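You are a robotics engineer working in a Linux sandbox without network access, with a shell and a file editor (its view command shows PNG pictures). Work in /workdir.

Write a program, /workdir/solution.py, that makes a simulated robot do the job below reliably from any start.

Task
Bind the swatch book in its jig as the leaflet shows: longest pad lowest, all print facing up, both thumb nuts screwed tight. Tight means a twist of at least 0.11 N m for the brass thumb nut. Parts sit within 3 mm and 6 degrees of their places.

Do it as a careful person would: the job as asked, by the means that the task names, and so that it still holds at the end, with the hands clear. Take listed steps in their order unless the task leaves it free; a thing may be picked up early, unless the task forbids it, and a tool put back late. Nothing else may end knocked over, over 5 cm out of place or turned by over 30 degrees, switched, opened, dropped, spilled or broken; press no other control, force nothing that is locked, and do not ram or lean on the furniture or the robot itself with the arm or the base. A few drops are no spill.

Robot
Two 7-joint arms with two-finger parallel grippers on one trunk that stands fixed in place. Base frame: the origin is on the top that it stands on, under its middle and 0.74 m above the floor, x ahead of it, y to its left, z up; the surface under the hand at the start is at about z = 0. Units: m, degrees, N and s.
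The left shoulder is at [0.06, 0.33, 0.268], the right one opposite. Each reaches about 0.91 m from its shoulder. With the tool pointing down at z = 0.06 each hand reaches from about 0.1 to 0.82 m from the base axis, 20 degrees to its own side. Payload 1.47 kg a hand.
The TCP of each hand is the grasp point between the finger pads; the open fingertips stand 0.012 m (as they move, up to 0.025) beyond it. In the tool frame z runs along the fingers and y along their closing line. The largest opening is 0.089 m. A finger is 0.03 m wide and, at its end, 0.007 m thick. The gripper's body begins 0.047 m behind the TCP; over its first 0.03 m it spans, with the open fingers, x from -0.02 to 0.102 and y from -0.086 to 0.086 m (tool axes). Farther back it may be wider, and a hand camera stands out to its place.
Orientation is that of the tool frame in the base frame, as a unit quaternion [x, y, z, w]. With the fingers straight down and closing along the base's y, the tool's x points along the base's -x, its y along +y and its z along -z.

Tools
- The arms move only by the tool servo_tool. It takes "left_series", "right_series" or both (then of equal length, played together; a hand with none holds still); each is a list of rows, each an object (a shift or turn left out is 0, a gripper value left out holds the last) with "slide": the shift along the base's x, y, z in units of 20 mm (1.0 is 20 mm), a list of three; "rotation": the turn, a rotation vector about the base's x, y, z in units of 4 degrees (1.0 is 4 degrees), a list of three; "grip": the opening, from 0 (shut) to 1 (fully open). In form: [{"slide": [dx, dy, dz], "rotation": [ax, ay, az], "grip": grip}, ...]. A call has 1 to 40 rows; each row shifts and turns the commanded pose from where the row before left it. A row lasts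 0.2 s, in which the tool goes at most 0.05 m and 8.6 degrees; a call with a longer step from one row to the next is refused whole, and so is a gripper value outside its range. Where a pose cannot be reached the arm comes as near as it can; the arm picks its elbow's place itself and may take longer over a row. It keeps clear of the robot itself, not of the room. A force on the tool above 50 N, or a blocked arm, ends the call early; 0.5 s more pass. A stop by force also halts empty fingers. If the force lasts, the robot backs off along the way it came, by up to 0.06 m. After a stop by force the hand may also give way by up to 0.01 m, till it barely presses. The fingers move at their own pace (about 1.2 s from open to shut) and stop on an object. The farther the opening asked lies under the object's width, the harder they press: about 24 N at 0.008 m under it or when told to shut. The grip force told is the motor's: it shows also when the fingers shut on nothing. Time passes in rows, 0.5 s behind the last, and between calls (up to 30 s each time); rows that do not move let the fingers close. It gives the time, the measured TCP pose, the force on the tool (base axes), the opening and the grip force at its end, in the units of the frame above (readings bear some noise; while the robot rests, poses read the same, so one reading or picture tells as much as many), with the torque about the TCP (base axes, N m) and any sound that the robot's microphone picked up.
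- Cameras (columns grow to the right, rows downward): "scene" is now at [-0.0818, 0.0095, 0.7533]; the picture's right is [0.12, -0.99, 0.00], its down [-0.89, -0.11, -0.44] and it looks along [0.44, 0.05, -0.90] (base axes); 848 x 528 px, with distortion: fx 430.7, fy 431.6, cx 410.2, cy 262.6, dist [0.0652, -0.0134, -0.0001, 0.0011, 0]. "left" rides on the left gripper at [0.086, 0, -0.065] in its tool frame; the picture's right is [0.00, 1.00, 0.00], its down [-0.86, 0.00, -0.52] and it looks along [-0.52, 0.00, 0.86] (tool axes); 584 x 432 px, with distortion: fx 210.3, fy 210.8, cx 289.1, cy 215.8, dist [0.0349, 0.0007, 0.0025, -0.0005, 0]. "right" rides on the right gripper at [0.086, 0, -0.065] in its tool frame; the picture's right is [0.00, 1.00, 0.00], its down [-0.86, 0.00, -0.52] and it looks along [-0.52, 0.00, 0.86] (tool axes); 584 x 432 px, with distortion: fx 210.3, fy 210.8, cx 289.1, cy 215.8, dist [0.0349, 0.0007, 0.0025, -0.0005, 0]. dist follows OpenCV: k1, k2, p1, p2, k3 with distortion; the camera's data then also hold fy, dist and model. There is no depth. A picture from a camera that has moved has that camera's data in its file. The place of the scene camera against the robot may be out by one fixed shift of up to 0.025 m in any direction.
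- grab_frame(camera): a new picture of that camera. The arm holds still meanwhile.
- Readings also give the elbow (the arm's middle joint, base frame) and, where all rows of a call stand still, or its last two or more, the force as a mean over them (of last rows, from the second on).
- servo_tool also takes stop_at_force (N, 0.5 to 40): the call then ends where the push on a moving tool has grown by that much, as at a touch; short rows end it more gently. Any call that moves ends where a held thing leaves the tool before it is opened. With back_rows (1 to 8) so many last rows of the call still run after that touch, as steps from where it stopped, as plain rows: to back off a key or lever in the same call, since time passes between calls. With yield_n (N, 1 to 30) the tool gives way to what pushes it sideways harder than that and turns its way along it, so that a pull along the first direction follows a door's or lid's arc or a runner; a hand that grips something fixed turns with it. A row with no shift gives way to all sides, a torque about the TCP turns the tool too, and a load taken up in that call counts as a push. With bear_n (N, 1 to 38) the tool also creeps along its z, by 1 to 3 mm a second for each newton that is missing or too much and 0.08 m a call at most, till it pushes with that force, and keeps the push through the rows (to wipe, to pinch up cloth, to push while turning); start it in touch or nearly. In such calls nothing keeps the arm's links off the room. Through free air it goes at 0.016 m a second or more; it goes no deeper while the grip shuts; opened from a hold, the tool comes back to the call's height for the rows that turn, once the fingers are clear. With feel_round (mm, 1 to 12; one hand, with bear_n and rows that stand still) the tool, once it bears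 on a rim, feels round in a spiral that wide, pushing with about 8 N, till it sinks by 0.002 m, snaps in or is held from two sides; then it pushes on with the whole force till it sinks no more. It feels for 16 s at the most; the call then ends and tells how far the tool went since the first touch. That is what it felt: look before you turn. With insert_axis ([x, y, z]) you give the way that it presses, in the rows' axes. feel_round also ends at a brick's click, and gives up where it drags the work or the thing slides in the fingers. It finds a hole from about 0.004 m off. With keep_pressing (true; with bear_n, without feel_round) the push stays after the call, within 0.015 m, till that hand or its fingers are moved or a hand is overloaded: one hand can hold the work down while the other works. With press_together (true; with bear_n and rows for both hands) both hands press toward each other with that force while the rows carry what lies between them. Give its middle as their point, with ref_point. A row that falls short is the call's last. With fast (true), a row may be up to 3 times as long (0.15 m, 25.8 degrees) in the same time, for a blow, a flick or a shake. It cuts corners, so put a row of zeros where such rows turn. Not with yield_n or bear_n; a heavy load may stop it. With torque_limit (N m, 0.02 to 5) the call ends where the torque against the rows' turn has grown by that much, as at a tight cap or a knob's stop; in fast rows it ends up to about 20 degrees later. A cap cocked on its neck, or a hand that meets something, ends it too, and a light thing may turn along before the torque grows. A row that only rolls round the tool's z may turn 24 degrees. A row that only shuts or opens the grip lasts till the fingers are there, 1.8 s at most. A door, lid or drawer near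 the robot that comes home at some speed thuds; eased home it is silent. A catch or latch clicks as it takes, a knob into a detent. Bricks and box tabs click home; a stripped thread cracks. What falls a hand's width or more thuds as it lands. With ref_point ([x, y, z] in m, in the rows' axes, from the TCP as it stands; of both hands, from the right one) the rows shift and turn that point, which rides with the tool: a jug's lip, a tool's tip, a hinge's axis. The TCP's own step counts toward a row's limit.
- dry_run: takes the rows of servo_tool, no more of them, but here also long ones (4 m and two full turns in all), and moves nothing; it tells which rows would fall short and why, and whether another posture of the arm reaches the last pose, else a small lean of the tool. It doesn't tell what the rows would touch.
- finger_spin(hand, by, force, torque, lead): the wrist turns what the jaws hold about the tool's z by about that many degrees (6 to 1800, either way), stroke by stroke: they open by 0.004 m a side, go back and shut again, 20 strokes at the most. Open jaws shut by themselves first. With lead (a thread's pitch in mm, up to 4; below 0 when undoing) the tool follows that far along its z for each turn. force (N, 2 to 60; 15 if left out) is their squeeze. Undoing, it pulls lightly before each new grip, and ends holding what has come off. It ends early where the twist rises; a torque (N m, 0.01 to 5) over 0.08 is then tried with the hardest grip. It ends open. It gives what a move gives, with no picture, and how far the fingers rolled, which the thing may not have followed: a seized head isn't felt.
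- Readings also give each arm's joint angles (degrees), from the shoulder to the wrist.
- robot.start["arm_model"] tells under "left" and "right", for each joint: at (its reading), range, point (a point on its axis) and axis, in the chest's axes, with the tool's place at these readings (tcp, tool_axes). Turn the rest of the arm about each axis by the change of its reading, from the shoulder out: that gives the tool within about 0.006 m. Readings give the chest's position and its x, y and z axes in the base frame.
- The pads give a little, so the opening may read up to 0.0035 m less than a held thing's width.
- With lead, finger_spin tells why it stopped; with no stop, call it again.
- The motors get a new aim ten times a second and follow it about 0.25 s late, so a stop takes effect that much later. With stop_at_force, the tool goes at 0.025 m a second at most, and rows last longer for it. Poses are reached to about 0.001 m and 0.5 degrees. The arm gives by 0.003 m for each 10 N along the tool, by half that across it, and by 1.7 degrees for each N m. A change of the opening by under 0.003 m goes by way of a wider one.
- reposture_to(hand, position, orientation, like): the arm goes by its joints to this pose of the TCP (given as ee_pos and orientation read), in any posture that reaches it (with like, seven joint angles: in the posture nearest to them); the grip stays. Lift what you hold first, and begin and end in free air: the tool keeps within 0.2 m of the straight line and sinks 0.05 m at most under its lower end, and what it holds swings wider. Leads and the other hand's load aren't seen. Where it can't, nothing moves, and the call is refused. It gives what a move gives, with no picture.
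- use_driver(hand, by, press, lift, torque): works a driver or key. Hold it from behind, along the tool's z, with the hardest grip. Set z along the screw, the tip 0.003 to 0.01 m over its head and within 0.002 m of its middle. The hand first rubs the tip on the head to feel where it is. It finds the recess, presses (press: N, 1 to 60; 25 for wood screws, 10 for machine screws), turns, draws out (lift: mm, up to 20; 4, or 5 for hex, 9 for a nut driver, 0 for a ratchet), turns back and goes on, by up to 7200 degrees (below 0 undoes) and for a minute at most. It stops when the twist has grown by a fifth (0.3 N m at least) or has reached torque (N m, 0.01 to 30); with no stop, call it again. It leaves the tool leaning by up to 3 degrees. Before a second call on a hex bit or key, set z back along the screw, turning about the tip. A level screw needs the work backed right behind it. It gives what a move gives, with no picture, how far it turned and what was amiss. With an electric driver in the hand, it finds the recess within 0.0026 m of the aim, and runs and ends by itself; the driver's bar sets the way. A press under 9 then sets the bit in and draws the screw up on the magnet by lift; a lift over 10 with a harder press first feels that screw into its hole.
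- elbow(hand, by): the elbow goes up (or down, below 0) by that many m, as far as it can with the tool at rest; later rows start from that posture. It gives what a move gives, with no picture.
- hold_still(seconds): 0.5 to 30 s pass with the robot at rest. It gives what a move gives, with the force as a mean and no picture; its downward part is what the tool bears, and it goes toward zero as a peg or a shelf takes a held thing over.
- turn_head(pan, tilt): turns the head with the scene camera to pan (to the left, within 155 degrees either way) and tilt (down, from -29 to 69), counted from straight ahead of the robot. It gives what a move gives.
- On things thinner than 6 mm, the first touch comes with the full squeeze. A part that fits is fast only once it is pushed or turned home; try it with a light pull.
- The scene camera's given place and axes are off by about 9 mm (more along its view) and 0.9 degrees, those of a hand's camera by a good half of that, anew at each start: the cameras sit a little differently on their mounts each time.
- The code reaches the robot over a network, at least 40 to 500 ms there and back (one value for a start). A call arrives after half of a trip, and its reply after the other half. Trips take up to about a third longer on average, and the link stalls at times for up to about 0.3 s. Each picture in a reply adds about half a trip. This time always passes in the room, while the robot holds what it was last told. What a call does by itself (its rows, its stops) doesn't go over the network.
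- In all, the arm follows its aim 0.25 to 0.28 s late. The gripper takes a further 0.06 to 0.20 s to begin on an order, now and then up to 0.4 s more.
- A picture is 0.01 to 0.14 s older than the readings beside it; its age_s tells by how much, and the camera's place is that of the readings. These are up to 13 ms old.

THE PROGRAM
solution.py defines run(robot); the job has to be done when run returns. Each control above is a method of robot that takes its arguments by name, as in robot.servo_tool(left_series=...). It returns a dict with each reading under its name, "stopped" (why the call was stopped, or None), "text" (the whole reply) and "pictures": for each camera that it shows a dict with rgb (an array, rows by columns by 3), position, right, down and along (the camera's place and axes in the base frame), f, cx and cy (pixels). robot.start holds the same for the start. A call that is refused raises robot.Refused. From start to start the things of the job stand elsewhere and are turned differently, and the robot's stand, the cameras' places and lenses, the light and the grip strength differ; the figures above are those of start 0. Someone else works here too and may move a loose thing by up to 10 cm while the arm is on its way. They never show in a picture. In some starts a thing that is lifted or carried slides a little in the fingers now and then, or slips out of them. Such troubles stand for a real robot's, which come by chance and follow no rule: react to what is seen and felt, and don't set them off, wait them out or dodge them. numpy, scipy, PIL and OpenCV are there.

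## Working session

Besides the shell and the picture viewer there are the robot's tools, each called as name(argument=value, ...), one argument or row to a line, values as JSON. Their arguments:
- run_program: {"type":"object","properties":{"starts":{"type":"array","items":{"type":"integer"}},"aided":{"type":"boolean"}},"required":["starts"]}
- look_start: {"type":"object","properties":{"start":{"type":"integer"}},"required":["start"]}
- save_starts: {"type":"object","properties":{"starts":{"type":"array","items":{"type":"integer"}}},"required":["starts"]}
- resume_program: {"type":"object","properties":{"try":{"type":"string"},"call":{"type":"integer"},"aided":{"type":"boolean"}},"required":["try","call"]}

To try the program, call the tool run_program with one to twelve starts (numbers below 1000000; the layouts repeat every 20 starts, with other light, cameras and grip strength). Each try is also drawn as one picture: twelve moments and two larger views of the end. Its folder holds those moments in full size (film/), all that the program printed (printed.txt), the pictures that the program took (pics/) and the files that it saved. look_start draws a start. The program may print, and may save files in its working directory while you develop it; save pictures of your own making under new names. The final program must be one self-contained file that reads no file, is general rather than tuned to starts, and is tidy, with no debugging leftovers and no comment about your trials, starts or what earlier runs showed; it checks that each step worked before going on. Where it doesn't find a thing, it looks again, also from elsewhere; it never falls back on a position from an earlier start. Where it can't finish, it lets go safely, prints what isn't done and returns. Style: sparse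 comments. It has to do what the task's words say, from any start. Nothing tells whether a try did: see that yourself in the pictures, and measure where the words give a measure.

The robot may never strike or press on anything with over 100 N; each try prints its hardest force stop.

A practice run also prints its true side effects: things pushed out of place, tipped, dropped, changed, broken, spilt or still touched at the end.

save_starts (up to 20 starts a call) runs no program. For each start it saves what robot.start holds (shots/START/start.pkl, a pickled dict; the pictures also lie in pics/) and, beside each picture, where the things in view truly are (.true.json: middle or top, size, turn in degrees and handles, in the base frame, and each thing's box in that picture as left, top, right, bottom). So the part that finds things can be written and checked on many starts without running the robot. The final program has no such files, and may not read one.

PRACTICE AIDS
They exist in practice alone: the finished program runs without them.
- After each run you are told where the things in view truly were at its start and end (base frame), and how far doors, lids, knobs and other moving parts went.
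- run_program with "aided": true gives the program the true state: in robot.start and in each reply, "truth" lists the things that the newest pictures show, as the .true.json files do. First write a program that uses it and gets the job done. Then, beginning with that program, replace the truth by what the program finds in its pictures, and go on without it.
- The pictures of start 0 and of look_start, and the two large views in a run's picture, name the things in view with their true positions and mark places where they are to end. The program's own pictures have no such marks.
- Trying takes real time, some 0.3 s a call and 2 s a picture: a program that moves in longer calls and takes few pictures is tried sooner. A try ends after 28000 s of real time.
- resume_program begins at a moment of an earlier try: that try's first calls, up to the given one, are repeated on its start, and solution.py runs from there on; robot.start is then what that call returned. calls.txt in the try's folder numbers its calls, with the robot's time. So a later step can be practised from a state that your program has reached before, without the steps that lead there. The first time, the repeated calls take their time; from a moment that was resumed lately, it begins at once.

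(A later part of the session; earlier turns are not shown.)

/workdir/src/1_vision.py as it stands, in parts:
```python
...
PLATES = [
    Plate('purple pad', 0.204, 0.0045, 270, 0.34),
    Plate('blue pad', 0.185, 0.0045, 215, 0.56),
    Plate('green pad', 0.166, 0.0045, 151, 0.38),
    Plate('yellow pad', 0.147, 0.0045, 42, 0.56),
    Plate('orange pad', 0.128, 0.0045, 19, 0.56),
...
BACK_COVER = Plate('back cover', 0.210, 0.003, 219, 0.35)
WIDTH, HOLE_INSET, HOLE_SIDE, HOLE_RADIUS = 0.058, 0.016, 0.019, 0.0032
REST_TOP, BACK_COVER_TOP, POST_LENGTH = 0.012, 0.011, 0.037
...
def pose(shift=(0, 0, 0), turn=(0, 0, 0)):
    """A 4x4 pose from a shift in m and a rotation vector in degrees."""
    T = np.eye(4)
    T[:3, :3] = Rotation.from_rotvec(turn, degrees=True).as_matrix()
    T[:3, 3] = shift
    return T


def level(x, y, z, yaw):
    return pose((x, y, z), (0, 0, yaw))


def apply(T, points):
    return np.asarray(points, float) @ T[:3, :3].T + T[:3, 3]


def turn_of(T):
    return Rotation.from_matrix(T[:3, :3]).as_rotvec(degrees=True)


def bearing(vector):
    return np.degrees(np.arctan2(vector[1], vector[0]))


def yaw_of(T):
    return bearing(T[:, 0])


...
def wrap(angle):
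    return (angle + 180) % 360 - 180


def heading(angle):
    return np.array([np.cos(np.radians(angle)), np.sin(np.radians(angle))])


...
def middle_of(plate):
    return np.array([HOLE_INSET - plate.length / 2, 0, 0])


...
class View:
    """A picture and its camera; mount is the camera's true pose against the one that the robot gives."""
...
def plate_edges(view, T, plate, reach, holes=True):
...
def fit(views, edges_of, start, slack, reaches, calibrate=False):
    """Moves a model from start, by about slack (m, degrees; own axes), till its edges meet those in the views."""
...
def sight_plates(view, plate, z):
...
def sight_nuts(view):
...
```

View /workdir/v/a.png

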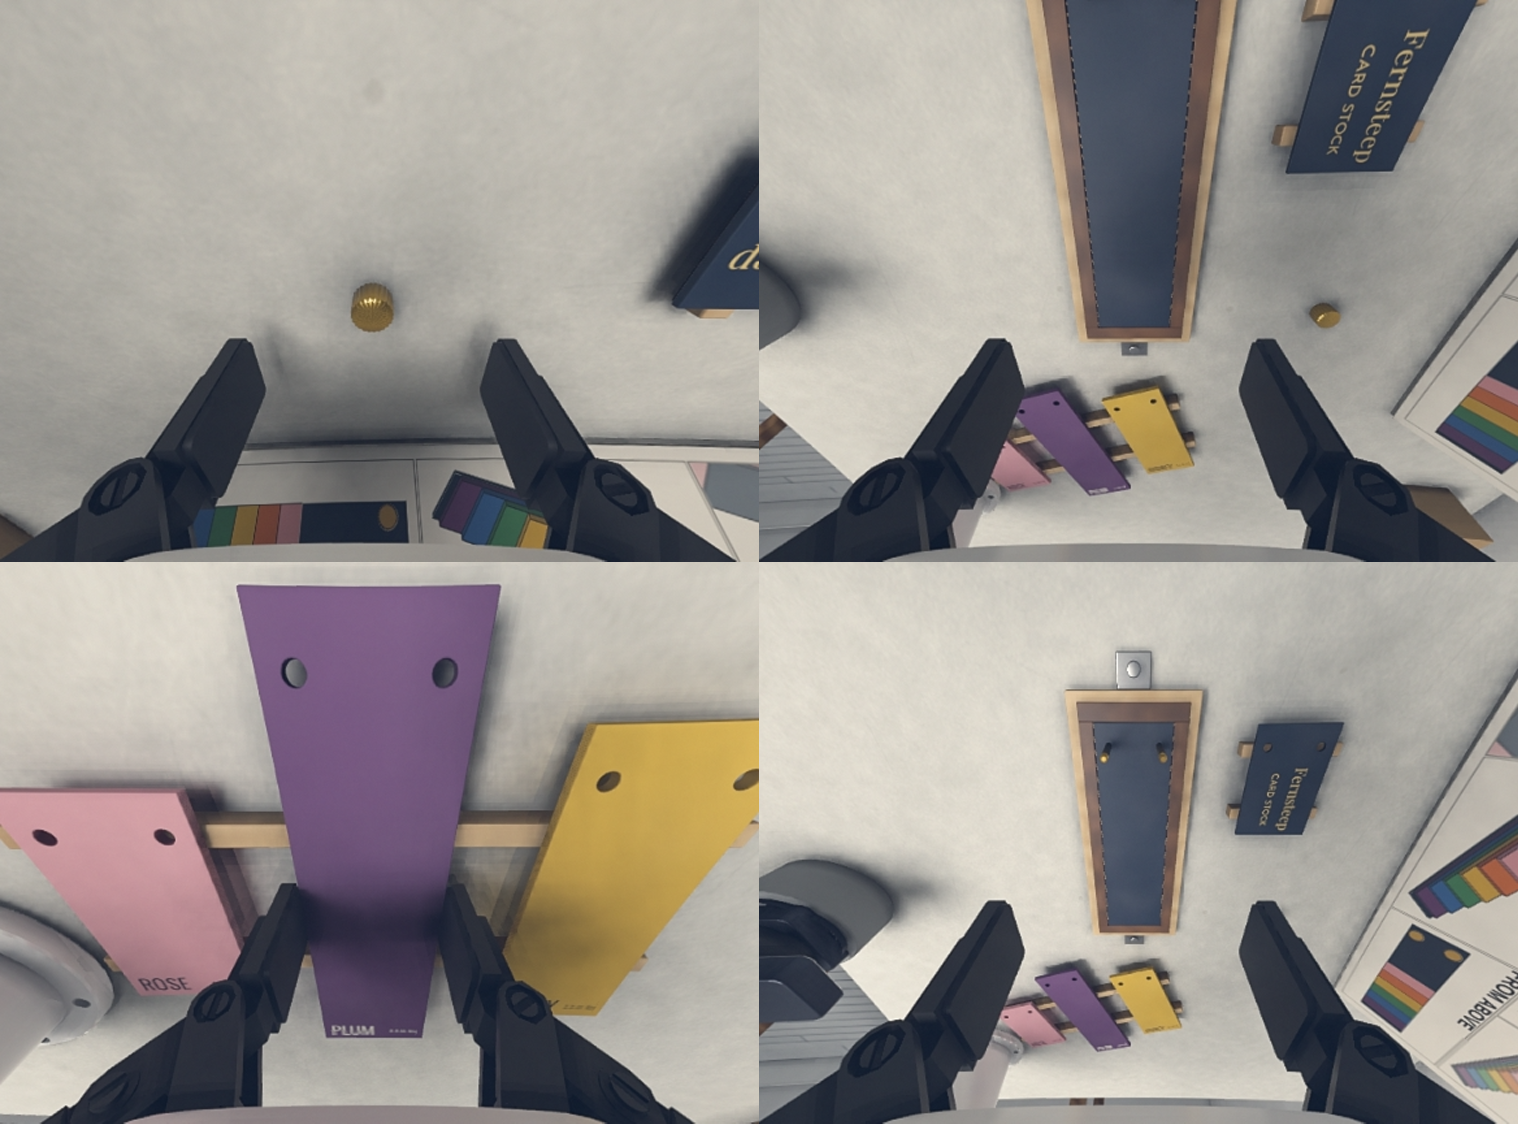

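```bash
cd /workdir; cat > src/2_arm.py <<'E'


FLIP = pose(turn=(180, 0, 0))
CAMERA = pose((0.086, 0, -0.065), Rotation.from_euler('xyz', (-31.12, 0, 90), degrees=True).as_rotvec(degrees=True))
OPEN, WIDE, NARROW = 0.82, 1.0, 0.42
TRAVEL_HEIGHT, BASE_ROOM, TRUNK_ROOM = 0.11, 0.225, 0.19


def upright(xy, z, yaw):
    """The tool with its fingers down and its camera towards yaw."""
    return level(*xy[:2], z, yaw) @ FLIP


def raised(T, height):
    return pose((0, 0, height)) @ T


def finger_length(gap):
    """How far the fingertips stand beyond the TCP at this opening."""
    return np.interp(gap, [0, 0.016, 0.027, 0.044, 0.058, 0.067, 0.076, 0.089],
                     [0.0245, 0.0254, 0.0253, 0.0238, 0.0217, 0.0197, 0.0169, 0.0123])


class Arm:
    def __init__(self, robot, side):
        self.robot, self.side = robot, side
        self.sign = 1 if side == 'left' else -1
        self.base = np.array(robot.start['arm_model'][side]['point'][0][:2]) + robot.start['chest position'][:2]
        self.mount = np.eye(4)
        self.parked = False
        self.note(robot.start)

    def note(self, reply):
        self.pose = pose(reply[self.side + '_ee_pos'])
        self.pose[:3, :3] = Rotation.from_quat(reply[self.side + '_orientation']).as_matrix()
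        self.gap = reply[self.side + '_finger_gap']
        self.force = np.array(reply[self.side + '_contact_force'])
        self.joints = reply[self.side + '_joint angles']
        self.stopped, self.text = reply['stopped'], reply['text']

    def look(self):
        view = View(self.robot.grab_frame(camera=self.side)['pictures'][self.side], self.mount)
        self.pose = view.given @ np.linalg.inv(CAMERA)
        return view

    def radius(self, xy):
        return np.linalg.norm(xy[:2] - self.base)

    def roll(self, T):
        """The wrist's turn against the plane of the arm."""
        return wrap(yaw_of(T) - bearing(T[:2, 3] - self.base))

    def rows(self, way, step, turn_step=8):
        rows = []
        for a, b in zip([self.pose] + way, way):
            shift, turn = b[:3, 3] - a[:3, 3], turn_of(b @ np.linalg.inv(a))
            count = int(np.ceil(max(np.linalg.norm(shift) / step, np.linalg.norm(turn) / turn_step, 1e-6)))
            rows += [{'slide': (shift / count / 0.02).tolist(), 'rotation': (turn / count / 4).tolist()}] * count
        return rows

    def play(self, rows, **limits):
        for first in range(0, len(rows), 40):
            self.note(self.robot.servo_tool(**{self.side + '_series': rows[first:first + 40]}, **limits))
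            if self.stopped:
                break
        return not self.stopped

    def move(self, *way, step=0.03, grip=None, **limits):
        """Goes through the poses in straight lines; tells whether it got to the end."""
        rows = self.rows(list(way), step) + [{}]
        if grip is not None:
            rows[0] = dict(rows[0], grip=grip)
        return self.play(rows, **limits)

    def grip(self, opening):
        self.play([{'grip': opening}])

    def reaches(self, *way):
        rows = self.rows(list(way), 0.2, 60)
        return self.robot.dry_run(**{self.side + '_series': rows})['text'].startswith('every row is in reach')

    def clear_of_robot(self, xy):
        xy = np.array(xy[:2], float)
        for centre, room in ((self.base, BASE_ROOM), (self.base * [1, -1], BASE_ROOM), (np.zeros(2), TRUNK_ROOM)):
            distance = np.linalg.norm(xy - centre)
            if distance < room:
                xy = centre + (xy - centre) * room / distance
        return xy

    def route(self, target):
        """Up, across around the robot's bases without winding the wrist over its stop, and down to the target."""
        start = self.pose
        low, high = (max(TRAVEL_HEIGHT, T[2, 3]) for T in (start, target))
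        way = [raised(start, low - start[2, 3])] if low > start[2, 3] + 0.005 else []
        count = int(max(np.linalg.norm(target[:2, 3] - start[:2, 3]) / 0.04, abs(self.roll(target) - self.roll(start)) / 24))
        for share in np.linspace(0, 1, count + 2)[1:-1]:
            xy = self.clear_of_robot(start[:2, 3] + share * (target[:2, 3] - start[:2, 3]))
            roll = self.roll(start) + share * (self.roll(target) - self.roll(start))
            way.append(upright(xy, low + share * (high - low), roll + bearing(xy - self.base)))
        return way + ([raised(target, high - target[2, 3])] if high > target[2, 3] + 0.005 else []) + [target]

    def travel(self, target, **options):
        return self.move(*self.route(target), step=0.045, **options)

    def unfold(self, target):
        """Goes by the joints to a pose in free air, with the elbow up."""
        like = [-self.sign * bearing(target[:2, 3] - self.base), 0, 0, 130, 0, 50, self.sign * self.roll(target)]
        orientation = Rotation.from_matrix(target[:3, :3]).as_quat()
        self.note(self.robot.reposture_to(hand=self.side, position=target[:3, 3].tolist(),
                                          orientation=orientation.tolist(), like=[float(v) for v in like]))

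    def stand_by(self, azimuth, roll, z=0.24):
        self.unfold(upright(self.base + 0.33 * heading(azimuth), z, azimuth + roll))
        self.parked = False

    def park(self):
        if self.parked:
            return
        if self.pose[2, 3] < 0.22:
            xy = self.clear_of_robot(self.pose[:2, 3])
            above = raised(self.pose, max(0, TRAVEL_HEIGHT - self.pose[2, 3]))
            self.move(above, upright([min(xy[0], 0.42), xy[1]], 0.24, yaw_of(self.pose)), step=0.045)
        self.unfold(upright(self.base + 0.40 * heading(self.sign * 60), 0.30, self.sign * 60 + 60))
        self.parked = True
E
cat > src/3_job.py <<'E'


def lying(plate, xy, yaw, z):
    return level(*xy, z, yaw) @ pose(-middle_of(plate))


def fit_plate(views, plate, start, slack, reaches):
    return fit(views, lambda view, T, reach: plate_edges(view, T, plate, reach), start, slack, reaches)


def show(name, F):
    print(name, np.round(F.pose[:3, 3] * 1e3, 2), np.round(turn_of(np.linalg.inv(level(0, 0, 0, yaw_of(F.pose))) @ F.pose)[:2], 2), round(yaw_of(F.pose), 2),
          {k: round(v, 2) for k, v in F.support.items()})


class Job:
    def __init__(self, robot):
        self.robot = robot
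        self.arms = [Arm(robot, 'left'), Arm(robot, 'right')]
        self.jigs = {}
        self.height = 0.0
        self.views = []

    def use(self, arm, target):
        for other in self.arms:
            if other is not arm:
                other.park()
        if arm.parked or abs(arm.joints[2]) > 30:
            if arm.pose[2, 3] < 0.15:
                arm.move(raised(arm.pose, 0.16 - arm.pose[2, 3]), step=0.045)
            arm.stand_by(np.clip(bearing(target[:2, 3] - arm.base), -45, 45), arm.roll(target))

    def go(self, arm, target, **options):
        self.use(arm, target)
        ok = arm.travel(target, **options)
        print(arm.side, 'go', np.round(target[:3, 3], 3), round(yaw_of(target)), np.round((arm.pose - target)[:3, 3] * 1e3, 1), arm.joints, arm.stopped or '')

    def survey(self):
        for arm in self.arms:
            arm.park()
        self.views = [View(self.robot.grab_frame(camera='scene')['pictures']['scene'])]
        for arm in self.arms:
            self.go(arm, upright(arm.base + [0.27, -0.04 * arm.sign], 0.30, 90), grip=WIDE)
            self.views.append(arm.look())

    def calibrate(self, arm, guess):
        views = []
        for back, z, turn in ((0.04, 0.16, 0), (0.04, 0.12, -80), (-0.01, 0.09, 0), (0.04, 0.085, 0), (0.08, 0.085, 0)):
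            yaw = yaw_of(guess) + turn
            self.go(arm, upright(guess[:2, 3] - back * heading(yaw), z, yaw), grip=OPEN)
            views.append(arm.look())
            if len(views) == 1:
                seen = sight_plates(views[0], BACK_COVER, BACK_COVER_TOP)[0]
                guess = lying(BACK_COVER, seen.xy, yaw_of(guess) + wrap(2 * (seen.yaw - yaw_of(guess))) / 2, BACK_COVER_TOP)
                F = fit(views, jig_edges, guess, [.008, .008, .0001, .05, .05, 3], [10, 6, 4, 2.5])
                show('jig0', F)
                guess = F.pose
        F = fit(views, jig_edges, guess, [.005, .005, .0001, .05, .05, 3], [14, 10, 6, 4, 2.5, 2, 1.5], calibrate=True)
        show('jig', F)
        print('mount', np.round(F.mount[:3, 3] * 1e3, 2), np.round(turn_of(F.mount), 2))
        arm.mount, self.jigs[arm] = F.mount, F.pose

    def best(self, sight):
        return max((s for v in self.views for s in sight(v) if s.xy[0] < 0.58), key=lambda s: s.score)

    def pick(self, plate):
        top = REST_TOP + plate.thickness
        seen = self.best(lambda v: sight_plates(v, plate, top))
        print(plate.name, seen)
        arm = min(self.arms, key=lambda a: a.radius(seen.xy))
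        yaw = 90 + wrap(2 * (seen.yaw - 90)) / 2
        self.go(arm, upright(arm.clear_of_robot(seen.xy), 0.13, yaw), grip=OPEN)
        view = arm.look()
        seen = sight_plates(view, plate, top)[0]
        yaw = 90 + wrap(2 * (seen.yaw - 90)) / 2
        F = fit_plate([view], plate, lying(plate, seen.xy, yaw, top), [.005, .005, .008, 4, 4, 3], [10, 6, 4, 2.5, 2, 1.5])
        show('hover', F)
        for z in (0.04, 0.0):
            middle = apply(F.pose, middle_of(plate))
            grasp = upright(middle, middle[2] - plate.thickness - 0.003 + finger_length(WIDTH), yaw_of(F.pose))
            if z:
                if not arm.reaches(raised(grasp, z), grasp):
                    print('cannot reach')
                    return None
                arm.move(raised(grasp, z))
                F = fit_plate([arm.look()], plate, F.pose, [.003, .003, .003, 2, 2, 2], [10, 6, 4, 2.5, 2, 1.5])
                show('low', F)
        arm.move(grasp, step=0.005, stop_at_force=5)
        print('at grasp', np.round((arm.pose - grasp)[:3, 3] * 1e3, 1), arm.stopped)
        arm.grip(0.5)
        print('gap', arm.gap, arm.force)
        return arm, np.linalg.inv(grasp) @ F.pose

    def bind(self, plate):
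        got = self.pick(plate)
        if not got:
            return
        arm, held = got
        jig = self.jigs[arm]
        for k, above in enumerate((0.016, 0.011, 0.007, 0.003)):
            aim = raised(jig, POST_LENGTH + plate.thickness + above)
            (arm.move if k else arm.travel)(aim @ np.linalg.inv(held))
            view = arm.look()
            F = fit_plate([view], plate, arm.pose @ held, [.005, .003, .004, 2, 5, 3], [16, 10, 6, 4, 2.5, 2, 1.5])
            held = np.linalg.inv(arm.pose) @ F.pose
            E = np.linalg.inv(aim) @ F.pose
            print('held', np.round((FLIP @ held)[:3, 3] * 1e3, 2), np.round(turn_of(FLIP @ held), 2), 'err', np.round(E[:3, 3] * 1e3, 2), np.round(turn_of(E), 2), {k: round(v, 2) for k, v in F.support.items()}, arm.gap)
        for z, step in ((POST_LENGTH - 0.006, 0.001), (self.height + 0.002, 0.002)):
            aim = raised(jig, z + plate.thickness)
            arm.move(raised(arm.pose, aim[2, 3] - (arm.pose @ held)[2, 3]), step=step, stop_at_force=3)
            print('down', arm.force, arm.stopped)
            view = arm.look()
            F = fit_plate([view], plate, arm.pose @ held, [.005, .003, .004, 2, 5, 3], [16, 10, 6, 4, 2.5, 2, 1.5])
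            held = np.linalg.inv(arm.pose) @ F.pose
            E = np.linalg.inv(aim) @ F.pose
            print('held', np.round((FLIP @ held)[:3, 3] * 1e3, 2), np.round(turn_of(FLIP @ held), 2), 'err', np.round(E[:3, 3] * 1e3, 2), np.round(turn_of(E), 2), {k: round(v, 2) for k, v in F.support.items()}, arm.gap)
        arm.grip(OPEN)
        arm.move(upright(arm.pose[:2, 3], TRAVEL_HEIGHT, yaw_of(arm.pose)))
        self.height += plate.thickness
        aim = raised(jig, self.height)
        F = fit_plate([arm.look()], plate, aim, [.003, .003, .004, 2, 3, 3], [10, 6, 4, 2.5, 2, 1.5])
        E = np.linalg.inv(aim) @ F.pose
        print('seat', np.round(E[:3, 3] * 1e3, 2), np.round(turn_of(E), 2), {k: round(v, 2) for k, v in F.support.items()})

    def run(self):
        self.survey()
        seen = self.best(lambda v: sight_plates(v, BACK_COVER, BACK_COVER_TOP))
        print('jig', seen)
        for arm in self.arms:
            self.calibrate(arm, lying(BACK_COVER, seen.xy, 90 + wrap(2 * (seen.yaw - 90)) / 2, BACK_COVER_TOP))
        for plate in PLATES:
            self.bind(plate)
        for v in self.views:
            print(sight_nuts(v))


def run(robot):
    np.set_printoptions(suppress=True, linewidth=200)
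    Job(robot).run()
E
cat src/1_vision.py src/2_arm.py src/3_job.py > solution.py; python3 -c "import solution"
```

```text
(no output)
```

run_program(
  starts=[10],
)

```text
start 10: the program ran to its end; ended at 256 s after 204 calls; force stops 0; side effects: none; picture: runs/007_start10/film.png
truly, at the start (base frame, m): purple card pad middle [0.4, -0.249, 0.014], turned -78.0 degrees; blue card pad middle [0.488, 0.321, 0.014], turned -82.0 degrees; green card pad middle [0.309, 0.297, 0.014], turned -82.0 degrees; yellow card pad middle [0.488, -0.231, 0.014], turned -78.0 degrees; orange card pad middle [0.398, 0.309, 0.014], turned -82.0 degrees; pink card pad middle [0.311, -0.267, 0.014], turned -78.0 degrees; front cover middle [0.47, 0.058, 0.014], turned -62.0 degrees; brass thumb nut middle [0.392, 0.142, 0.007], turned -52.0 degrees; brass thumb nut middle [0.163, 0.086, 0.007], turned 93.0 degrees; card rest middle [0.398, 0.309, 0.006], turned -82.0 degrees; back cover middle [0.31, 0.02, 0.028], turned -90.0 degrees; cover rest middle [0.47, 0.058, 0.006], turned -62.0 degrees; cover board carton middle [0.7, 0.46, 0.045], turned -88.0 degrees; leaflet middle [0.669, -0.094, 0.133], turned -89.0 degrees; card rest middle [0.4, -0.249, 0.006], turned -78.0 degrees
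truly, at the end (base frame, m): purple card pad middle [0.308, 0.023, 0.013], turned -91.0 degrees; blue card pad middle [0.309, 0.033, 0.018], turned -90.0 degrees; green card pad middle [0.31, 0.043, 0.022], turned -90.0 degrees; yellow card pad middle [0.309, 0.052, 0.027], turned -90.0 degrees; orange card pad middle [0.309, 0.061, 0.031], turned -90.0 degrees; pink card pad middle [0.309, 0.07, 0.036], turned -90.0 degrees; front cover middle [0.311, 0.08, 0.039], turned -89.0 degrees; brass thumb nut middle [0.392, 0.142, 0.007], turned -52.0 degrees; brass thumb nut middle [0.163, 0.086, 0.007], turned 93.0 degrees; back cover middle [0.31, 0.02, 0.028], turned -90.0 degrees; cover rest middle [0.47, 0.058, 0.006], turned -62.0 degrees; card rest middle [0.398, 0.309, 0.006], turned -82.0 degrees; card rest middle [0.4, -0.249, 0.006], turned -78.0 degrees; leaflet middle [0.669, -0.094, 0.133], turned -89.0 degrees
, 'side': 0.97, 'tail': 1.0} 0.0581
seat [-1.08  1.13  0.29] [-0.02 -0.64  0.09] {'head': 1.0, 'holes': 0.45, 'side': 1.0, 'tail': 1.0}
front cover Sighting(score=0.547736920655105, xy=array([0.46253666, 0.04525679]), yaw=116.93374824523926)
left go [0.463 0.045 0.13 ] 117 [-0.9 -0.1  1.4] [17.1, 11.6, 18.8, 120.2, -4.5, 48.8, 155.5] 
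hover [455.76  84.03  14.56] [ 0.09 -0.03] 117.84 {'head': 1.0, 'holes': 0.82, 'side': 0.78, 'tail': 1.0}
low [455.94  83.87  15.09] [-0.15 -0.41] 117.87 {'head': 1.0, 'holes': 0.85, 'side': 0.92, 'tail': 1.0}
at grasp [ 0.4 -1.6  0.9] None
gap 0.0579 [-0.2 -0.6  1.2]
held [ 29.62  -0.09 -16.14] [ 0.3  -0.04  0.34] err [ 2.42  1.65 -2.16] [ 0.6  -0.   -0.09] {'head': 1.0, 'holes': 0.9, 'side': 0.73, 'tail': 0.94} 0.0579
held [ 29.64  -0.09 -16.08] [0.43 0.02 0.31] err [-0.42 -0.84  0.36] [ 0.18  0.52 -0.1 ] {'head': 0.94, 'holes': 0.93, 'side': 0.75, 'tail': 1.0} 0.0579
held [ 29.73  -0.12 -15.92] [0.36 0.02 0.29] err [0.54 0.01 0.47] [-0.34 -0.02 -0.12] {'head': 0.72, 'holes': 0.97, 'side': 0.75, 'tail': 1.0} 0.0579
held [ 29.63  -0.18 -16.07] [0.34 0.07 0.27] err [-0.74  0.03 -0.52] [0.12 0.08 0.36] {'head': 0.89, 'holes': 0.9, 'side': 0.7, 'tail': 0.94} 0.0579
down [-0.7  0.4 -0.4] stopped in row 5 (left hand): the force on the tool changed by as much as was asked; the commanded pose now lies on the row's line, as far along as the tool got
held [ 29.92  -0.12 -15.75] [ 0.38 -0.06  0.22] err [ 0.09 -0.39  5.17] [ 0.2  -0.06  0.34] {'head': 0.78, 'holes': 0.97, 'side': 0.7, 'tail': 1.0} 0.0579
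down [-0.6 -0.1  0.1] stopped in row 2 (left hand): the force on the tool changed by as much as was asked; the commanded pose now lies on the row's line, as far along as the tool got
held [ 29.81  -0.14 -15.89] [ 0.34 -0.05  0.16] err [-0.33 -0.82  7.33] [ 0.15 -0.06  0.27] {'head': 0.89, 'holes': 0.93, 'side': 0.7, 'tail': 1.0} 0.0579
seat [-0.55 -0.43 -0.43] [-0.11 -0.44  1.24] {'head': 1.0, 'holes': 0.3, 'side': 0.75, 'tail': 1.0}
[Sighting(score=np.float32(0.560606), xy=array([0.38699761, 0.13099341]), yaw=0.0), Sighting(score=0.5007210750403062, xy=array([ 0.62328368, -0.10775162]), yaw=0.0), Sighting(score=np.float32(0.49835005), xy=array([0.1594118 , 0.07570046]), yaw=0.0)]
[Sighting(score=np.float32(0.3412738), xy=array([0.39587912, 0.14548115]), yaw=0.0)]
[Sighting(score=np.float32(0.4734289), xy=array([ 0.64812469, -0.16454668]), yaw=0.0), Sighting(score=np.float32(0.42527324), xy=array([ 0.6146816 , -0.16735032]), yaw=0.0)]
```

```bash
cd /workdir; cut -c1-220 runs/007_start10/printed.txt
```

```text
left go [0.33 0.29 0.3 ] 90 [ 0.  -1.5  0.7] [6.9, -41.1, 1.2, 139.9, 0.9, 81.2, 97.3] 
right go [ 0.33 -0.29  0.3 ] 90 [ 0.2 -1.9  0. ] [9.2, -41.5, -1.1, 140.3, -0.3, 80.9, -81.5] 
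jig Sighting(score=0.8039562819116106, xy=array([0.3040202 , 0.00916718]), yaw=89.81240844726562)
left go [0.304 0.058 0.16 ] 90 [-1.5 -0.2 -0.5] [42.2, -15.1, 6.0, 144.5, 1.9, 50.4, 136.7] 
jig0 [312.32 109.59  10.98] [ 0.   -0.02] 90.23 {'head': 1.0, 'posts': 0.86, 'side': 0.98, 'tail': 0.0}
left go [0.273 0.102 0.12 ] 10 [ 1.4 -0.2  1.6] [53.4, -21.5, -6.9, 157.1, -3.6, 44.2, 59.8] 
left go [0.312 0.12  0.09 ] 90 [ 0.2 -1.3  0. ] [38.8, -12.6, 1.3, 156.0, 0.4, 36.7, 130.0] 
left go [0.312 0.07  0.085] 90 [ 3.6 -1.7  2. ] [40.2, -5.2, 5.6, 149.0, 0.8, 36.2, 135.3] 
left go [0.313 0.03  0.085] 90 [-0.8  0.1 -0.4] [41.4, -0.4, 8.6, 144.0, 0.0, 36.4, 140.2] 
jig [309.52 109.73  10.98] [0.01 0.01] 90.14 {'head': 1.0, 'posts': 0.87, 'side': 0.96, 'tail': 1.0}
mount [-3.47 -1.14 -2.78] [-0.45  0.06  0.19]
right go [0.304 0.058 0.16 ] 90 [-0.6  0.   1.1] [49.7, 2.8, 8.2, 125.2, -0.5, 52.5, -31.5] 
jig0 [316.4  105.44  10.99] [0. 0.] 89.92 {'head': 1.0, 'posts': 0.42, 'side': 1.0, 'tail': 0.0}
right go [0.277 0.099 0.12 ] 10 [ 0.9 -1.5 -1.4] [55.9, 10.2, 7.4, 123.8, -2.4, 46.2, 55.1] 
right go [0.316 0.115 0.09 ] 90 [0.9 0.3 0.1] [47.8, 19.3, 12.9, 116.9, -6.0, 44.5, -26.0] 
right go [0.316 0.065 0.085] 90 [ 0.7 -1.5  1. ] [44.2, 12.5, 12.8, 127.3, -4.3, 40.6, -30.2] 
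right go [0.316 0.025 0.085] 90 [ 0.9 -0.8 -0.1] [41.4, 7.3, 12.5, 134.5, -2.1, 38.3, -34.5] 
jig [309.2  109.1   10.99] [0.01 0.02] 90.04 {'head': 1.0, 'posts': 0.94, 'side': 0.97, 'tail': 1.0}
mount [ -5.83   0.96 -11.31] [ 0.11 -0.38 -0.4 ]
purple pad Sighting(score=0.8065017999638995, xy=array([ 0.3909519 , -0.26071754]), yaw=101.02374839782715)
right go [ 0.391 -0.261  0.13 ] 101 [ 1.9 -3.2 -0.3] [21.7, -17.1, -10.7, 151.8, -4.4, 44.9, -86.3] 
hover [ 381.46 -165.18   16.02] [-0.15  0.12] 101.7 {'head': 1.0, 'holes': 1.0, 'side': 1.0, 'tail': 1.0}
low [ 381.62 -165.04   16.77] [0.19 0.04] 101.69 {'head': 1.0, 'holes': 1.0, 'side': 1.0, 'tail': 1.0}
at grasp [1.3 1.2 1.5] None
gap 0.0581 [-1.   0.6 -0.5]
held [ 84.34   0.11 -16.3 ] [-1.61 -1.31  0.5 ] err [-1.48 -0.45 -1.58] [-1.74 -1.17  0.31] {'head': 0.89, 'holes': 0.93, 'side': 0.58, 'tail': 0.33} 0.0581
held [ 84.3    0.24 -16.35] [-2.91 -1.46  0.56] err [ 0.59  0.32 -0.13] [-1.03 -0.35  0.34] {'head': 0.78, 'holes': 0.88, 'side': 0.57, 'tail': 0.56} 0.0581
held [ 84.34   0.12 -16.58] [-1.11 -0.08  0.14] err [-0.78  1.03 -0.17] [ 1.75  1.69 -0.57] {'head': 0.94, 'holes': 0.9, 'side': 0.88, 'tail': 0.33} 0.0581
held [ 84.43   0.03 -16.41] [-0.01  0.44  0.12] err [ 0.22 -0.49 -0.09] [ 1.02  0.21 -0.05] {'head': 1.0, 'holes': 0.93, 'side': 0.9, 'tail': 1.0} 0.0581
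down [-0.2 -0.4 -0.4] None
held [ 84.23   0.46 -15.48] [0.17 0.05 0.24] err [0.45 0.51 0.15] [ 1.2  -0.13  0.04] {'head': 1.0, 'holes': 0.53, 'side': 0.87, 'tail': 1.0} 0.0581
down [ 0.7 -0.1 -0.7] stopped in row 2 (right hand): the force on the tool changed by as much as was asked; the commanded pose now lies on the row's line, as far along as the tool got
held [ 84.34   0.19 -16.07] [0.22 0.26 0.17] err [ 1.03  0.76 28.16] [ 1.24  0.09 -0.  ] {'head': 1.0, 'holes': 0.78, 'side': 0.85, 'tail': 1.0} 0.0581
seat [ 0.65 -0.03  0.4 ] [ 2.32  0.22 -0.91] {'head': 1.0, 'holes': 0.82, 'side': 0.98, 'tail': 0.83}
blue pad Sighting(score=0.7701372227997284, xy=array([0.48702404, 0.32875437]), yaw=98.20907402038574)
left go [0.487 0.329 0.13 ] 98 [-0.2  0.5  1.1] [-1.4, -0.3, 1.5, 134.5, -0.1, 45.7, 98.4] 
hover [476.3  397.38  16.38] [-2.76 -3.78] 98.39 {'head': 1.0, 'holes': 0.95, 'side': 0.68, 'tail': 0.56}
low [476.3  397.34  16.61] [-2.85 -2.64] 98.41 {'head': 1.0, 'holes': 1.0, 'side': 0.6, 'tail': 0.67}
at grasp [0.5 0.7 0.9] None
gap 0.0582 [-0.6 -0.5  0.4]
held [ 75.08  -0.58 -11.  ] [-1.85 -1.67 -0.12] err [-1.18 -1.09 -3.61] [1.22 0.97 0.19] {'head': 0.94, 'holes': 0.9, 'side': 0.45, 'tail': 0.67} 0.0582
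held [ 75.08  -0.57 -11.02] [-1.73 -1.69 -0.1 ] err [-0.54 -0.4   0.37] [ 0.39  0.33 -0.33] {'head': 0.78, 'holes': 0.88, 'side': 0.5, 'tail': 0.67} 0.0582
held [ 75.1   -0.57 -10.98] [-1.77 -1.67 -0.16] err [-0.1   1.15  0.25] [-0.34 -0.21  0.22] {'head': 1.0, 'holes': 0.9, 'side': 0.48, 'tail': 0.61} 0.0582
held [ 75.11  -0.55 -10.88] [-1.71 -1.72 -0.06] err [ 0.04 -0.49  1.19] [ 0.2  -0.19 -0.2 ] {'head': 1.0, 'holes': 0.97, 'side': 0.55, 'tail': 0.61} 0.0582
down [ 0.   0.2 -0.3] None
held [ 75.17  -0.51 -11.05] [-1.58 -1.63  0.03] err [0.72 0.27 1.41] [ 0.35 -0.12 -0.1 ] {'head': 1.0, 'holes': 0.95, 'side': 0.58, 'tail': 0.61} 0.0582
down [-0.1  0.3  0.3] stopped in row 14 (left hand): the force on the tool changed by as much as was asked; the commanded pose now lies on the row's line, as far along as the tool got
held [ 75.18  -0.63 -10.89] [-0.43  0.11 -0.41] err [ 0.67 -0.39  0.17] [ 1.54  1.59 -0.53] {'head': 1.0, 'holes': 0.75, 'side': 0.83, 'tail': 0.94} 0.058
seat [ 0.4   0.3  -0.18] [-0.03  0.01  0.06] {'head': 1.0, 'holes': 0.7, 'side': 1.0, 'tail': 1.0}
green pad Sighting(score=0.7965128434027315, xy=array([0.30361825, 0.28503904]), yaw=97.71544075012207)
left go [0.304 0.285 0.13 ] 98 [-0.3 -2.8  0.7] [7.4, -39.8, 4.3, 167.7, 3.3, 51.7, 106.5] 
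hover [299.47 363.67  16.29] [0.51 0.04] 98.0 {'head': 1.0, 'holes': 1.0, 'side': 0.97, 'tail': 1.0}
low [299.56 363.85  16.8 ] [0.28 0.08] 98.01 {'head': 1.0, 'holes': 1.0, 'side': 0.97, 'tail': 1.0}
at grasp [-0.3 -0.1  1.2] None
gap 0.0579 [-0.4 -1.3  0.6]
held [ 66.12  -0.09 -14.89] [ 0.02 -0.04  0.12] err [ 1.99  1.96 -1.57] [-0.27 -0.06 -0.1 ] {'head': 0.67, 'holes': 0.97, 'side': 0.9, 'tail': 1.0} 0.0579
held [ 66.14  -0.1  -14.86] [-0.01 -0.05  0.11] err [-0.16 -1.64 -0.35] [-0.3  -0.09 -0.09] {'head': 0.72, 'holes': 0.97, 'side': 0.92, 'tail': 1.0} 0.0579
held [ 66.09  -0.09 -14.94] [ 0.07 -0.04  0.13] err [-0.9  -0.22  0.5 ] [ 0.29 -0.01 -0.07] {'head': 0.72, 'holes': 0.97, 'side': 0.93, 'tail': 1.0} 0.0579
held [ 66.11  -0.07 -14.99] [ 0.06 -0.01  0.15] err [-0.26  1.38 -0.96] [0.24 0.01 0.44] {'head': 0.61, 'holes': 0.9, 'side': 0.92, 'tail': 1.0} 0.0579
down [ 0.2 -0.4 -0.3] stopped in row 5 (left hand): the force on the tool changed by as much as was asked; the commanded pose now lies on the row's line, as far along as the tool got
held [ 66.13  -0.07 -14.96] [ 0.13 -0.    0.14] err [-0.66  0.78  5.18] [0.31 0.02 0.41] {'head': 0.61, 'holes': 0.97, 'side': 0.95, 'tail': 1.0} 0.0579
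down [ 0.2 -0.7 -0.6] stopped in row 2 (left hand): the force on the tool changed by as much as was asked; the commanded pose now lies on the row's line, as far along as the tool got
held [ 66.12  -0.08 -14.96] [ 0.1  -0.01  0.13] err [-0.85  0.71 24.87] [ 0.3 -0.   0.4] {'head': 0.72, 'holes': 1.0, 'side': 0.92, 'tail': 1.0} 0.0579
seat [ 0.27 -0.28  0.46] [ 1.27  0.01 -0.14] {'head': 1.0, 'holes': 0.75, 'side': 1.0, 'tail': 0.94}
yellow pad Sighting(score=0.8427387269957529, xy=array([ 0.49174273, -0.23586306]), yaw=101.36169528961182)
right go [ 0.492 -0.236  0.13 ] 101 [-0.6 -0.   0.8] [12.9, 2.4, -0.6, 131.4, 0.0, 46.2, -88.7] 
hover [ 475.19 -175.11   16.08] [-0.19  0.05] 101.69 {'head': 0.83, 'holes': 1.0, 'side': 1.0, 'tail': 1.0}
low [ 475.66 -174.72   16.77] [0.26 0.02] 101.68 {'head': 0.44, 'holes': 1.0, 'side': 1.0, 'tail': 1.0}
at grasp [ 1.5 -0.6  0.4] None
gap 0.0579 [-0.7  0.  -0.6]
held [ 57.41   0.13 -14.52] [0.24 0.02 0.28] err [ 2.87  1.99 -0.94] [ 0.39 -0.26  0.59] {'head': 0.56, 'holes': 0.97, 'side': 0.9, 'tail': 1.0} 0.0579
held [ 57.41   0.12 -14.51] [0.18 0.02 0.3 ] err [-1.15 -0.37 -0.4 ] [-0.24  0.19  0.1 ] {'head': 0.56, 'holes': 1.0, 'side': 0.98, 'tail': 1.0} 0.0579
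held [ 57.46   0.12 -14.42] [ 0.13 -0.02  0.29] err [-0.07 -0.6   0.26] [-0.14 -0.3  -0.44] {'head': 0.56, 'holes': 1.0, 'side': 0.98, 'tail': 1.0} 0.0579
held [ 57.44   0.12 -14.46] [0.17 0.02 0.29] err [-0.43 -0.01  0.59] [-0.15  0.26  0.08] {'head': 0.67, 'holes': 1.0, 'side': 0.97, 'tail': 1.0} 0.0579
down [ 0.6  0.1 -0.8] None
held [ 57.55   0.17 -14.28] [ 0.1  -0.    0.34] err [-0.72 -0.18 -0.63] [-0.23  0.24  0.11] {'head': 0.83, 'holes': 1.0, 'side': 1.0, 'tail': 1.0} 0.0579
down [ 0.6  1.3 -0.8] None
held [ 56.7    0.09 -14.54] [ 0.36 -0.12  0.26] err [-1.46  0.65  0.1 ] [0.04 0.12 0.05] {'head': 1.0, 'holes': 0.47, 'side': 0.97, 'tail': 1.0} 0.0579
seat [-0.76  0.56  0.43] [ 0.32 -0.1  -0.07] {'head': 1.0, 'holes': 0.85, 'side': 1.0, 'tail': 1.0}
orange pad Sighting(score=0.8353464132249127, xy=array([0.39961311, 0.31148064]), yaw=98.44649600982666)
left go [0.4   0.311 0.13 ] 98 [-0.1  1.7 -1.2] [1.5, -16.4, 1.3, 151.7, 0.6, 44.7, 100.8] 
hover [391.31 357.12  17.2 ] [-0.01 -0.29] 98.04 {'head': 0.94, 'holes': 1.0, 'side': 1.0, 'tail': 1.0}
low [391.31 357.04  16.7 ] [-0.25 -0.1 ] 97.99 {'head': 0.89, 'holes': 1.0, 'side': 1.0, 'tail': 1.0}
at grasp [-0.2 -0.5  0.9] None
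gap 0.058 [-0.1  1.1  0. ]
held [ 47.44  -0.02 -15.25] [0.09 0.   0.19] err [-0.64  0.23 -3.47] [0.43 0.37 0.45] {'head': 0.94, 'holes': 0.95, 'side': 0.97, 'tail': 0.89} 0.058
held [ 47.49  -0.02 -15.13] [0.25 0.07 0.19] err [ 0.7  -0.2  -0.12] [ 0.12 -0.11 -0.06] {'head': 0.94, 'holes': 0.97, 'side': 0.92, 'tail': 0.78} 0.058
held [ 47.6    0.01 -15.  ] [0.1  1.   0.16] err [0.3  0.84 0.3 ] [-0.03  0.81 -0.1 ] {'head': 0.94, 'holes': 1.0, 'side': 0.9, 'tail': 0.89} 0.058
held [ 47.48  -0.02 -15.17] [0.14 0.15 0.29] err [-0.22 -0.28 -0.1 ] [ 0.08 -0.54  0.02] {'head': 0.94, 'holes': 0.97, 'side': 0.97, 'tail': 0.83} 0.058
down [-0.3  0.3  1. ] None
held [ 47.46   0.   -15.18] [0.16 0.05 0.27] err [0.06 0.12 1.39] [ 0.09 -0.63  0.01] {'head': 1.0, 'holes': 1.0, 'side': 0.95, 'tail': 1.0} 0.058
down [1.  0.3 0.2] None
held [ 47.51  -0.07 -14.9 ] [ 0.36 -0.13  0.17] err [0.   0.96 0.08] [ 0.29 -0.8  -0.09] {'head': 0.56, 'holes': 0.88, 'side': 0.93, 'tail': 1.0} 0.058
seat [-0.51  0.8   0.68] [ 1.06 -0.4   0.1 ] {'head': 1.0, 'holes': 0.78, 'side': 1.0, 'tail': 0.83}
pink pad Sighting(score=0.827811605485204, xy=array([ 0.30319545, -0.27832165]), yaw=101.08817386627197)
right go [ 0.303 -0.278  0.13 ] 101 [0.7 0.4 0. ] [12.6, -38.8, -0.6, 167.3, -0.5, 51.6, -88.3] 
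hover [ 302.83 -229.82   16.36] [0.05 0.08] 101.6 {'head': 0.67, 'holes': 1.0, 'side': 1.0, 'tail': 1.0}
low [ 303.02 -229.53   16.67] [0.21 0.09] 101.71 {'head': 0.06, 'holes': 1.0, 'side': 1.0, 'tail': 1.0}
at grasp [ 0.3 -1.8  1.2] None
gap 0.0581 [-0.2 -1.7  0.2]
held [ 39.2    0.09 -15.07] [-0.03 -0.07  0.26] err [ 0.96 -0.04 -1.97] [-0.23  0.01  0.31] {'head': 1.0, 'holes': 1.0, 'side': 0.93, 'tail': 1.0} 0.0581
held [ 39.22   0.08 -15.05] [-0.01 -0.01  0.26] err [-0.04  0.17  0.96] [-0.2   0.09 -0.2 ] {'head': 1.0, 'holes': 1.0, 'side': 0.95, 'tail': 1.0} 0.0581
held [ 39.24   0.07 -15.01] [ 0.02 -0.13  0.18] err [ 0.11  0.08 -0.32] [-0.16 -0.06 -0.28] {'head': 1.0, 'holes': 1.0, 'side': 0.88, 'tail': 1.0} 0.0581
held [ 39.24   0.1  -15.  ] [-0.09 -0.03  0.27] err [ 0.13 -0.42 -0.25] [0.21 0.1  0.3 ] {'head': 1.0, 'holes': 1.0, 'side': 0.85, 'tail': 0.61} 0.0581
down [-0.2  0.2 -0.5] stopped in row 5 (right hand): the force on the tool changed by as much as was asked; the commanded pose now lies on the row's line, as far along as the tool got
held [ 39.22   0.06 -15.12] [-0.2   0.18  0.23] err [-0.41 -0.42  5.43] [0.13 0.32 0.25] {'head': 1.0, 'holes': 1.0, 'side': 0.92, 'tail': 0.83} 0.0581
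down [-0.4  0.2 -0.8] None
held [ 39.16   0.   -15.03] [ 0.18 -0.13  0.08] err [-0.58  0.72  0.32] [0.5  0.02 0.1 ] {'head': 1.0, 'holes': 0.72, 'side': 0.97, 'tail': 1.0} 0.0581
seat [-1.08  1.13  0.29] [-0.02 -0.64  0.09] {'head': 1.0, 'holes': 0.45, 'side': 1.0, 'tail': 1.0}
front cover Sighting(score=0.547736920655105, xy=array([0.46253666, 0.04525679]), yaw=116.93374824523926)
left go [0.463 0.045 0.13 ] 117 [-0.9 -0.1  1.4] [17.1, 11.6, 18.8, 120.2, -4.5, 48.8, 155.5] 
hover [455.76  84.03  14.56] [ 0.09 -0.03] 117.84 {'head': 1.0, 'holes': 0.82, 'side': 0.78, 'tail': 1.0}
low [455.94  83.87  15.09] [-0.15 -0.41] 117.87 {'head': 1.0, 'holes': 0.85, 'side': 0.92, 'tail': 1.0}
at grasp [ 0.4 -1.6  0.9] None
gap 0.0579 [-0.2 -0.6  1.2]
held [ 29.62  -0.09 -16.14] [ 0.3  -0.04  0.34] err [ 2.42  1.65 -2.16] [ 0.6  -0.   -0.09] {'head': 1.0, 'holes': 0.9, 'side': 0.73, 'tail': 0.94} 0.0579
held [ 29.64  -0.09 -16.08] [0.43 0.02 0.31] err [-0.42 -0.84  0.36] [ 0.18  0.52 -0.1 ] {'head': 0.94, 'holes': 0.93, 'side': 0.75, 'tail': 1.0} 0.0579
held [ 29.73  -0.12 -15.92] [0.36 0.02 0.29] err [0.54 0.01 0.47] [-0.34 -0.02 -0.12] {'head': 0.72, 'holes': 0.97, 'side': 0.75, 'tail': 1.0} 0.0579
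held [ 29.63  -0.18 -16.07] [0.34 0.07 0.27] err [-0.74  0.03 -0.52] [0.12 0.08 0.36] {'head': 0.89, 'holes': 0.9, 'side': 0.7, 'tail': 0.94} 0.0579
down [-0.7  0.4 -0.4] stopped in row 5 (left hand): the force on the tool changed by as much as was asked; the commanded pose now lies on the row's line, as far along as the tool got
held [ 29.92  -0.12 -15.75] [ 0.38 -0.06  0.22] err [ 0.09 -0.39  5.17] [ 0.2  -0.06  0.34] {'head': 0.78, 'holes': 0.97, 'side': 0.7, 'tail': 1.0} 0.0579
down [-0.6 -0.1  0.1] stopped in row 2 (left hand): the force on the tool changed by as much as was asked; the commanded pose now lies on the row's line, as far along as the tool got
held [ 29.81  -0.14 -15.89] [ 0.34 -0.05  0.16] err [-0.33 -0.82  7.33] [ 0.15 -0.06  0.27] {'head': 0.89, 'holes': 0.93, 'side': 0.7, 'tail': 1.0} 0.0579
seat [-0.55 -0.43 -0.43] [-0.11 -0.44  1.24] {'head': 1.0, 'holes': 0.3, 'side': 0.75, 'tail': 1.0}
[Sighting(score=np.float32(0.560606), xy=array([0.38699761, 0.13099341]), yaw=0.0), Sighting(score=0.5007210750403062, xy=array([ 0.62328368, -0.10775162]), yaw=0.0), Sighting(score=np.float32(0.49835005), xy=array([0.15
[Sighting(score=np.float32(0.3412738), xy=array([0.39587912, 0.14548115]), yaw=0.0)]
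[Sighting(score=np.float32(0.4734289), xy=array([ 0.64812469, -0.16454668]), yaw=0.0), Sighting(score=np.float32(0.42527324), xy=array([ 0.6146816 , -0.16735032]), yaw=0.0)]
```

View /workdir/runs/007_start10/film.png

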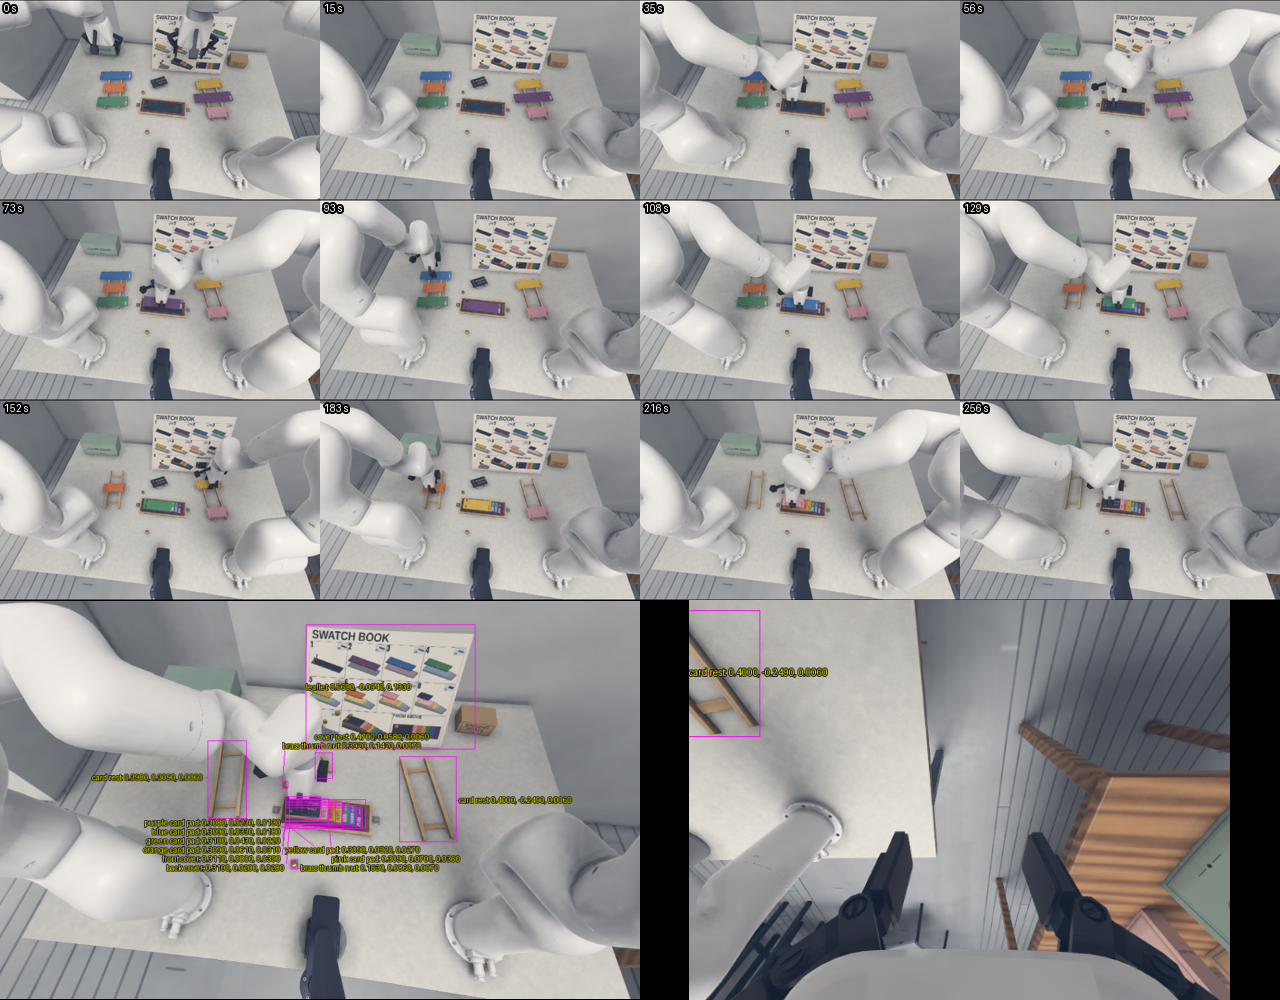

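```bash
cd /workdir; cat > dev/x1.py <<'E'

def run(robot):
    np.set_printoptions(suppress=True, linewidth=200)
    L, R = Arm(robot, 'left'), Arm(robot, 'right')
    R.park(); L.park()
    a = L
    T = upright((0.31, 0.05), 0.16, 90)
    a.unfold(T)
    cmd = [T.copy()]
    def rep(tag):
        read = a.pose.copy()
        a.look()
        print(f'{tag:14s}', 'cam', np.round((a.pose - cmd[0])[:3, 3] * 1e3, 2), np.round(turn_of(a.pose @ np.linalg.inv(cmd[0])), 2), 'read', np.round((read - cmd[0])[:3, 3] * 1e3, 1), a.joints, a.stopped or '')
    def step(d, n=1, tail=0, tag=None, **kw):
        d = np.array(d) * 1e-3
        a.play([{'slide': (d / n / 0.02).tolist()}] * n + [{}] * tail, **kw)
        cmd[0] = pose(d) @ cmd[0]
        rep(tag or f'{d*1e3} {n} {tail} {list(kw)}')
    rep('unfold')
    step([0, 0, -40], 2); rep('again')
    step([0, 0, 0], 3); step([0, 0, 0], 10)
    for i in range(4): step([0, 0, -4])
    for i in range(4): step([0, 0, 4])
    for i in range(4): step([0, 0, -4], 1, 2)
    for i in range(3): step([0, 0, 8], 1)
    for i in range(6): step([0.4, 0, 0])
    for i in range(4): step([0, 0, -4], 4)
    for i in range(4): step([0, 0, -4], 4, stop_at_force=5)
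    for i in range(4): step([0, 0, 6], 2, stop_at_force=5)
    print(a.text)
E
cat src/1_vision.py src/2_arm.py dev/x1.py > solution.py
```

```text
(no output)
```

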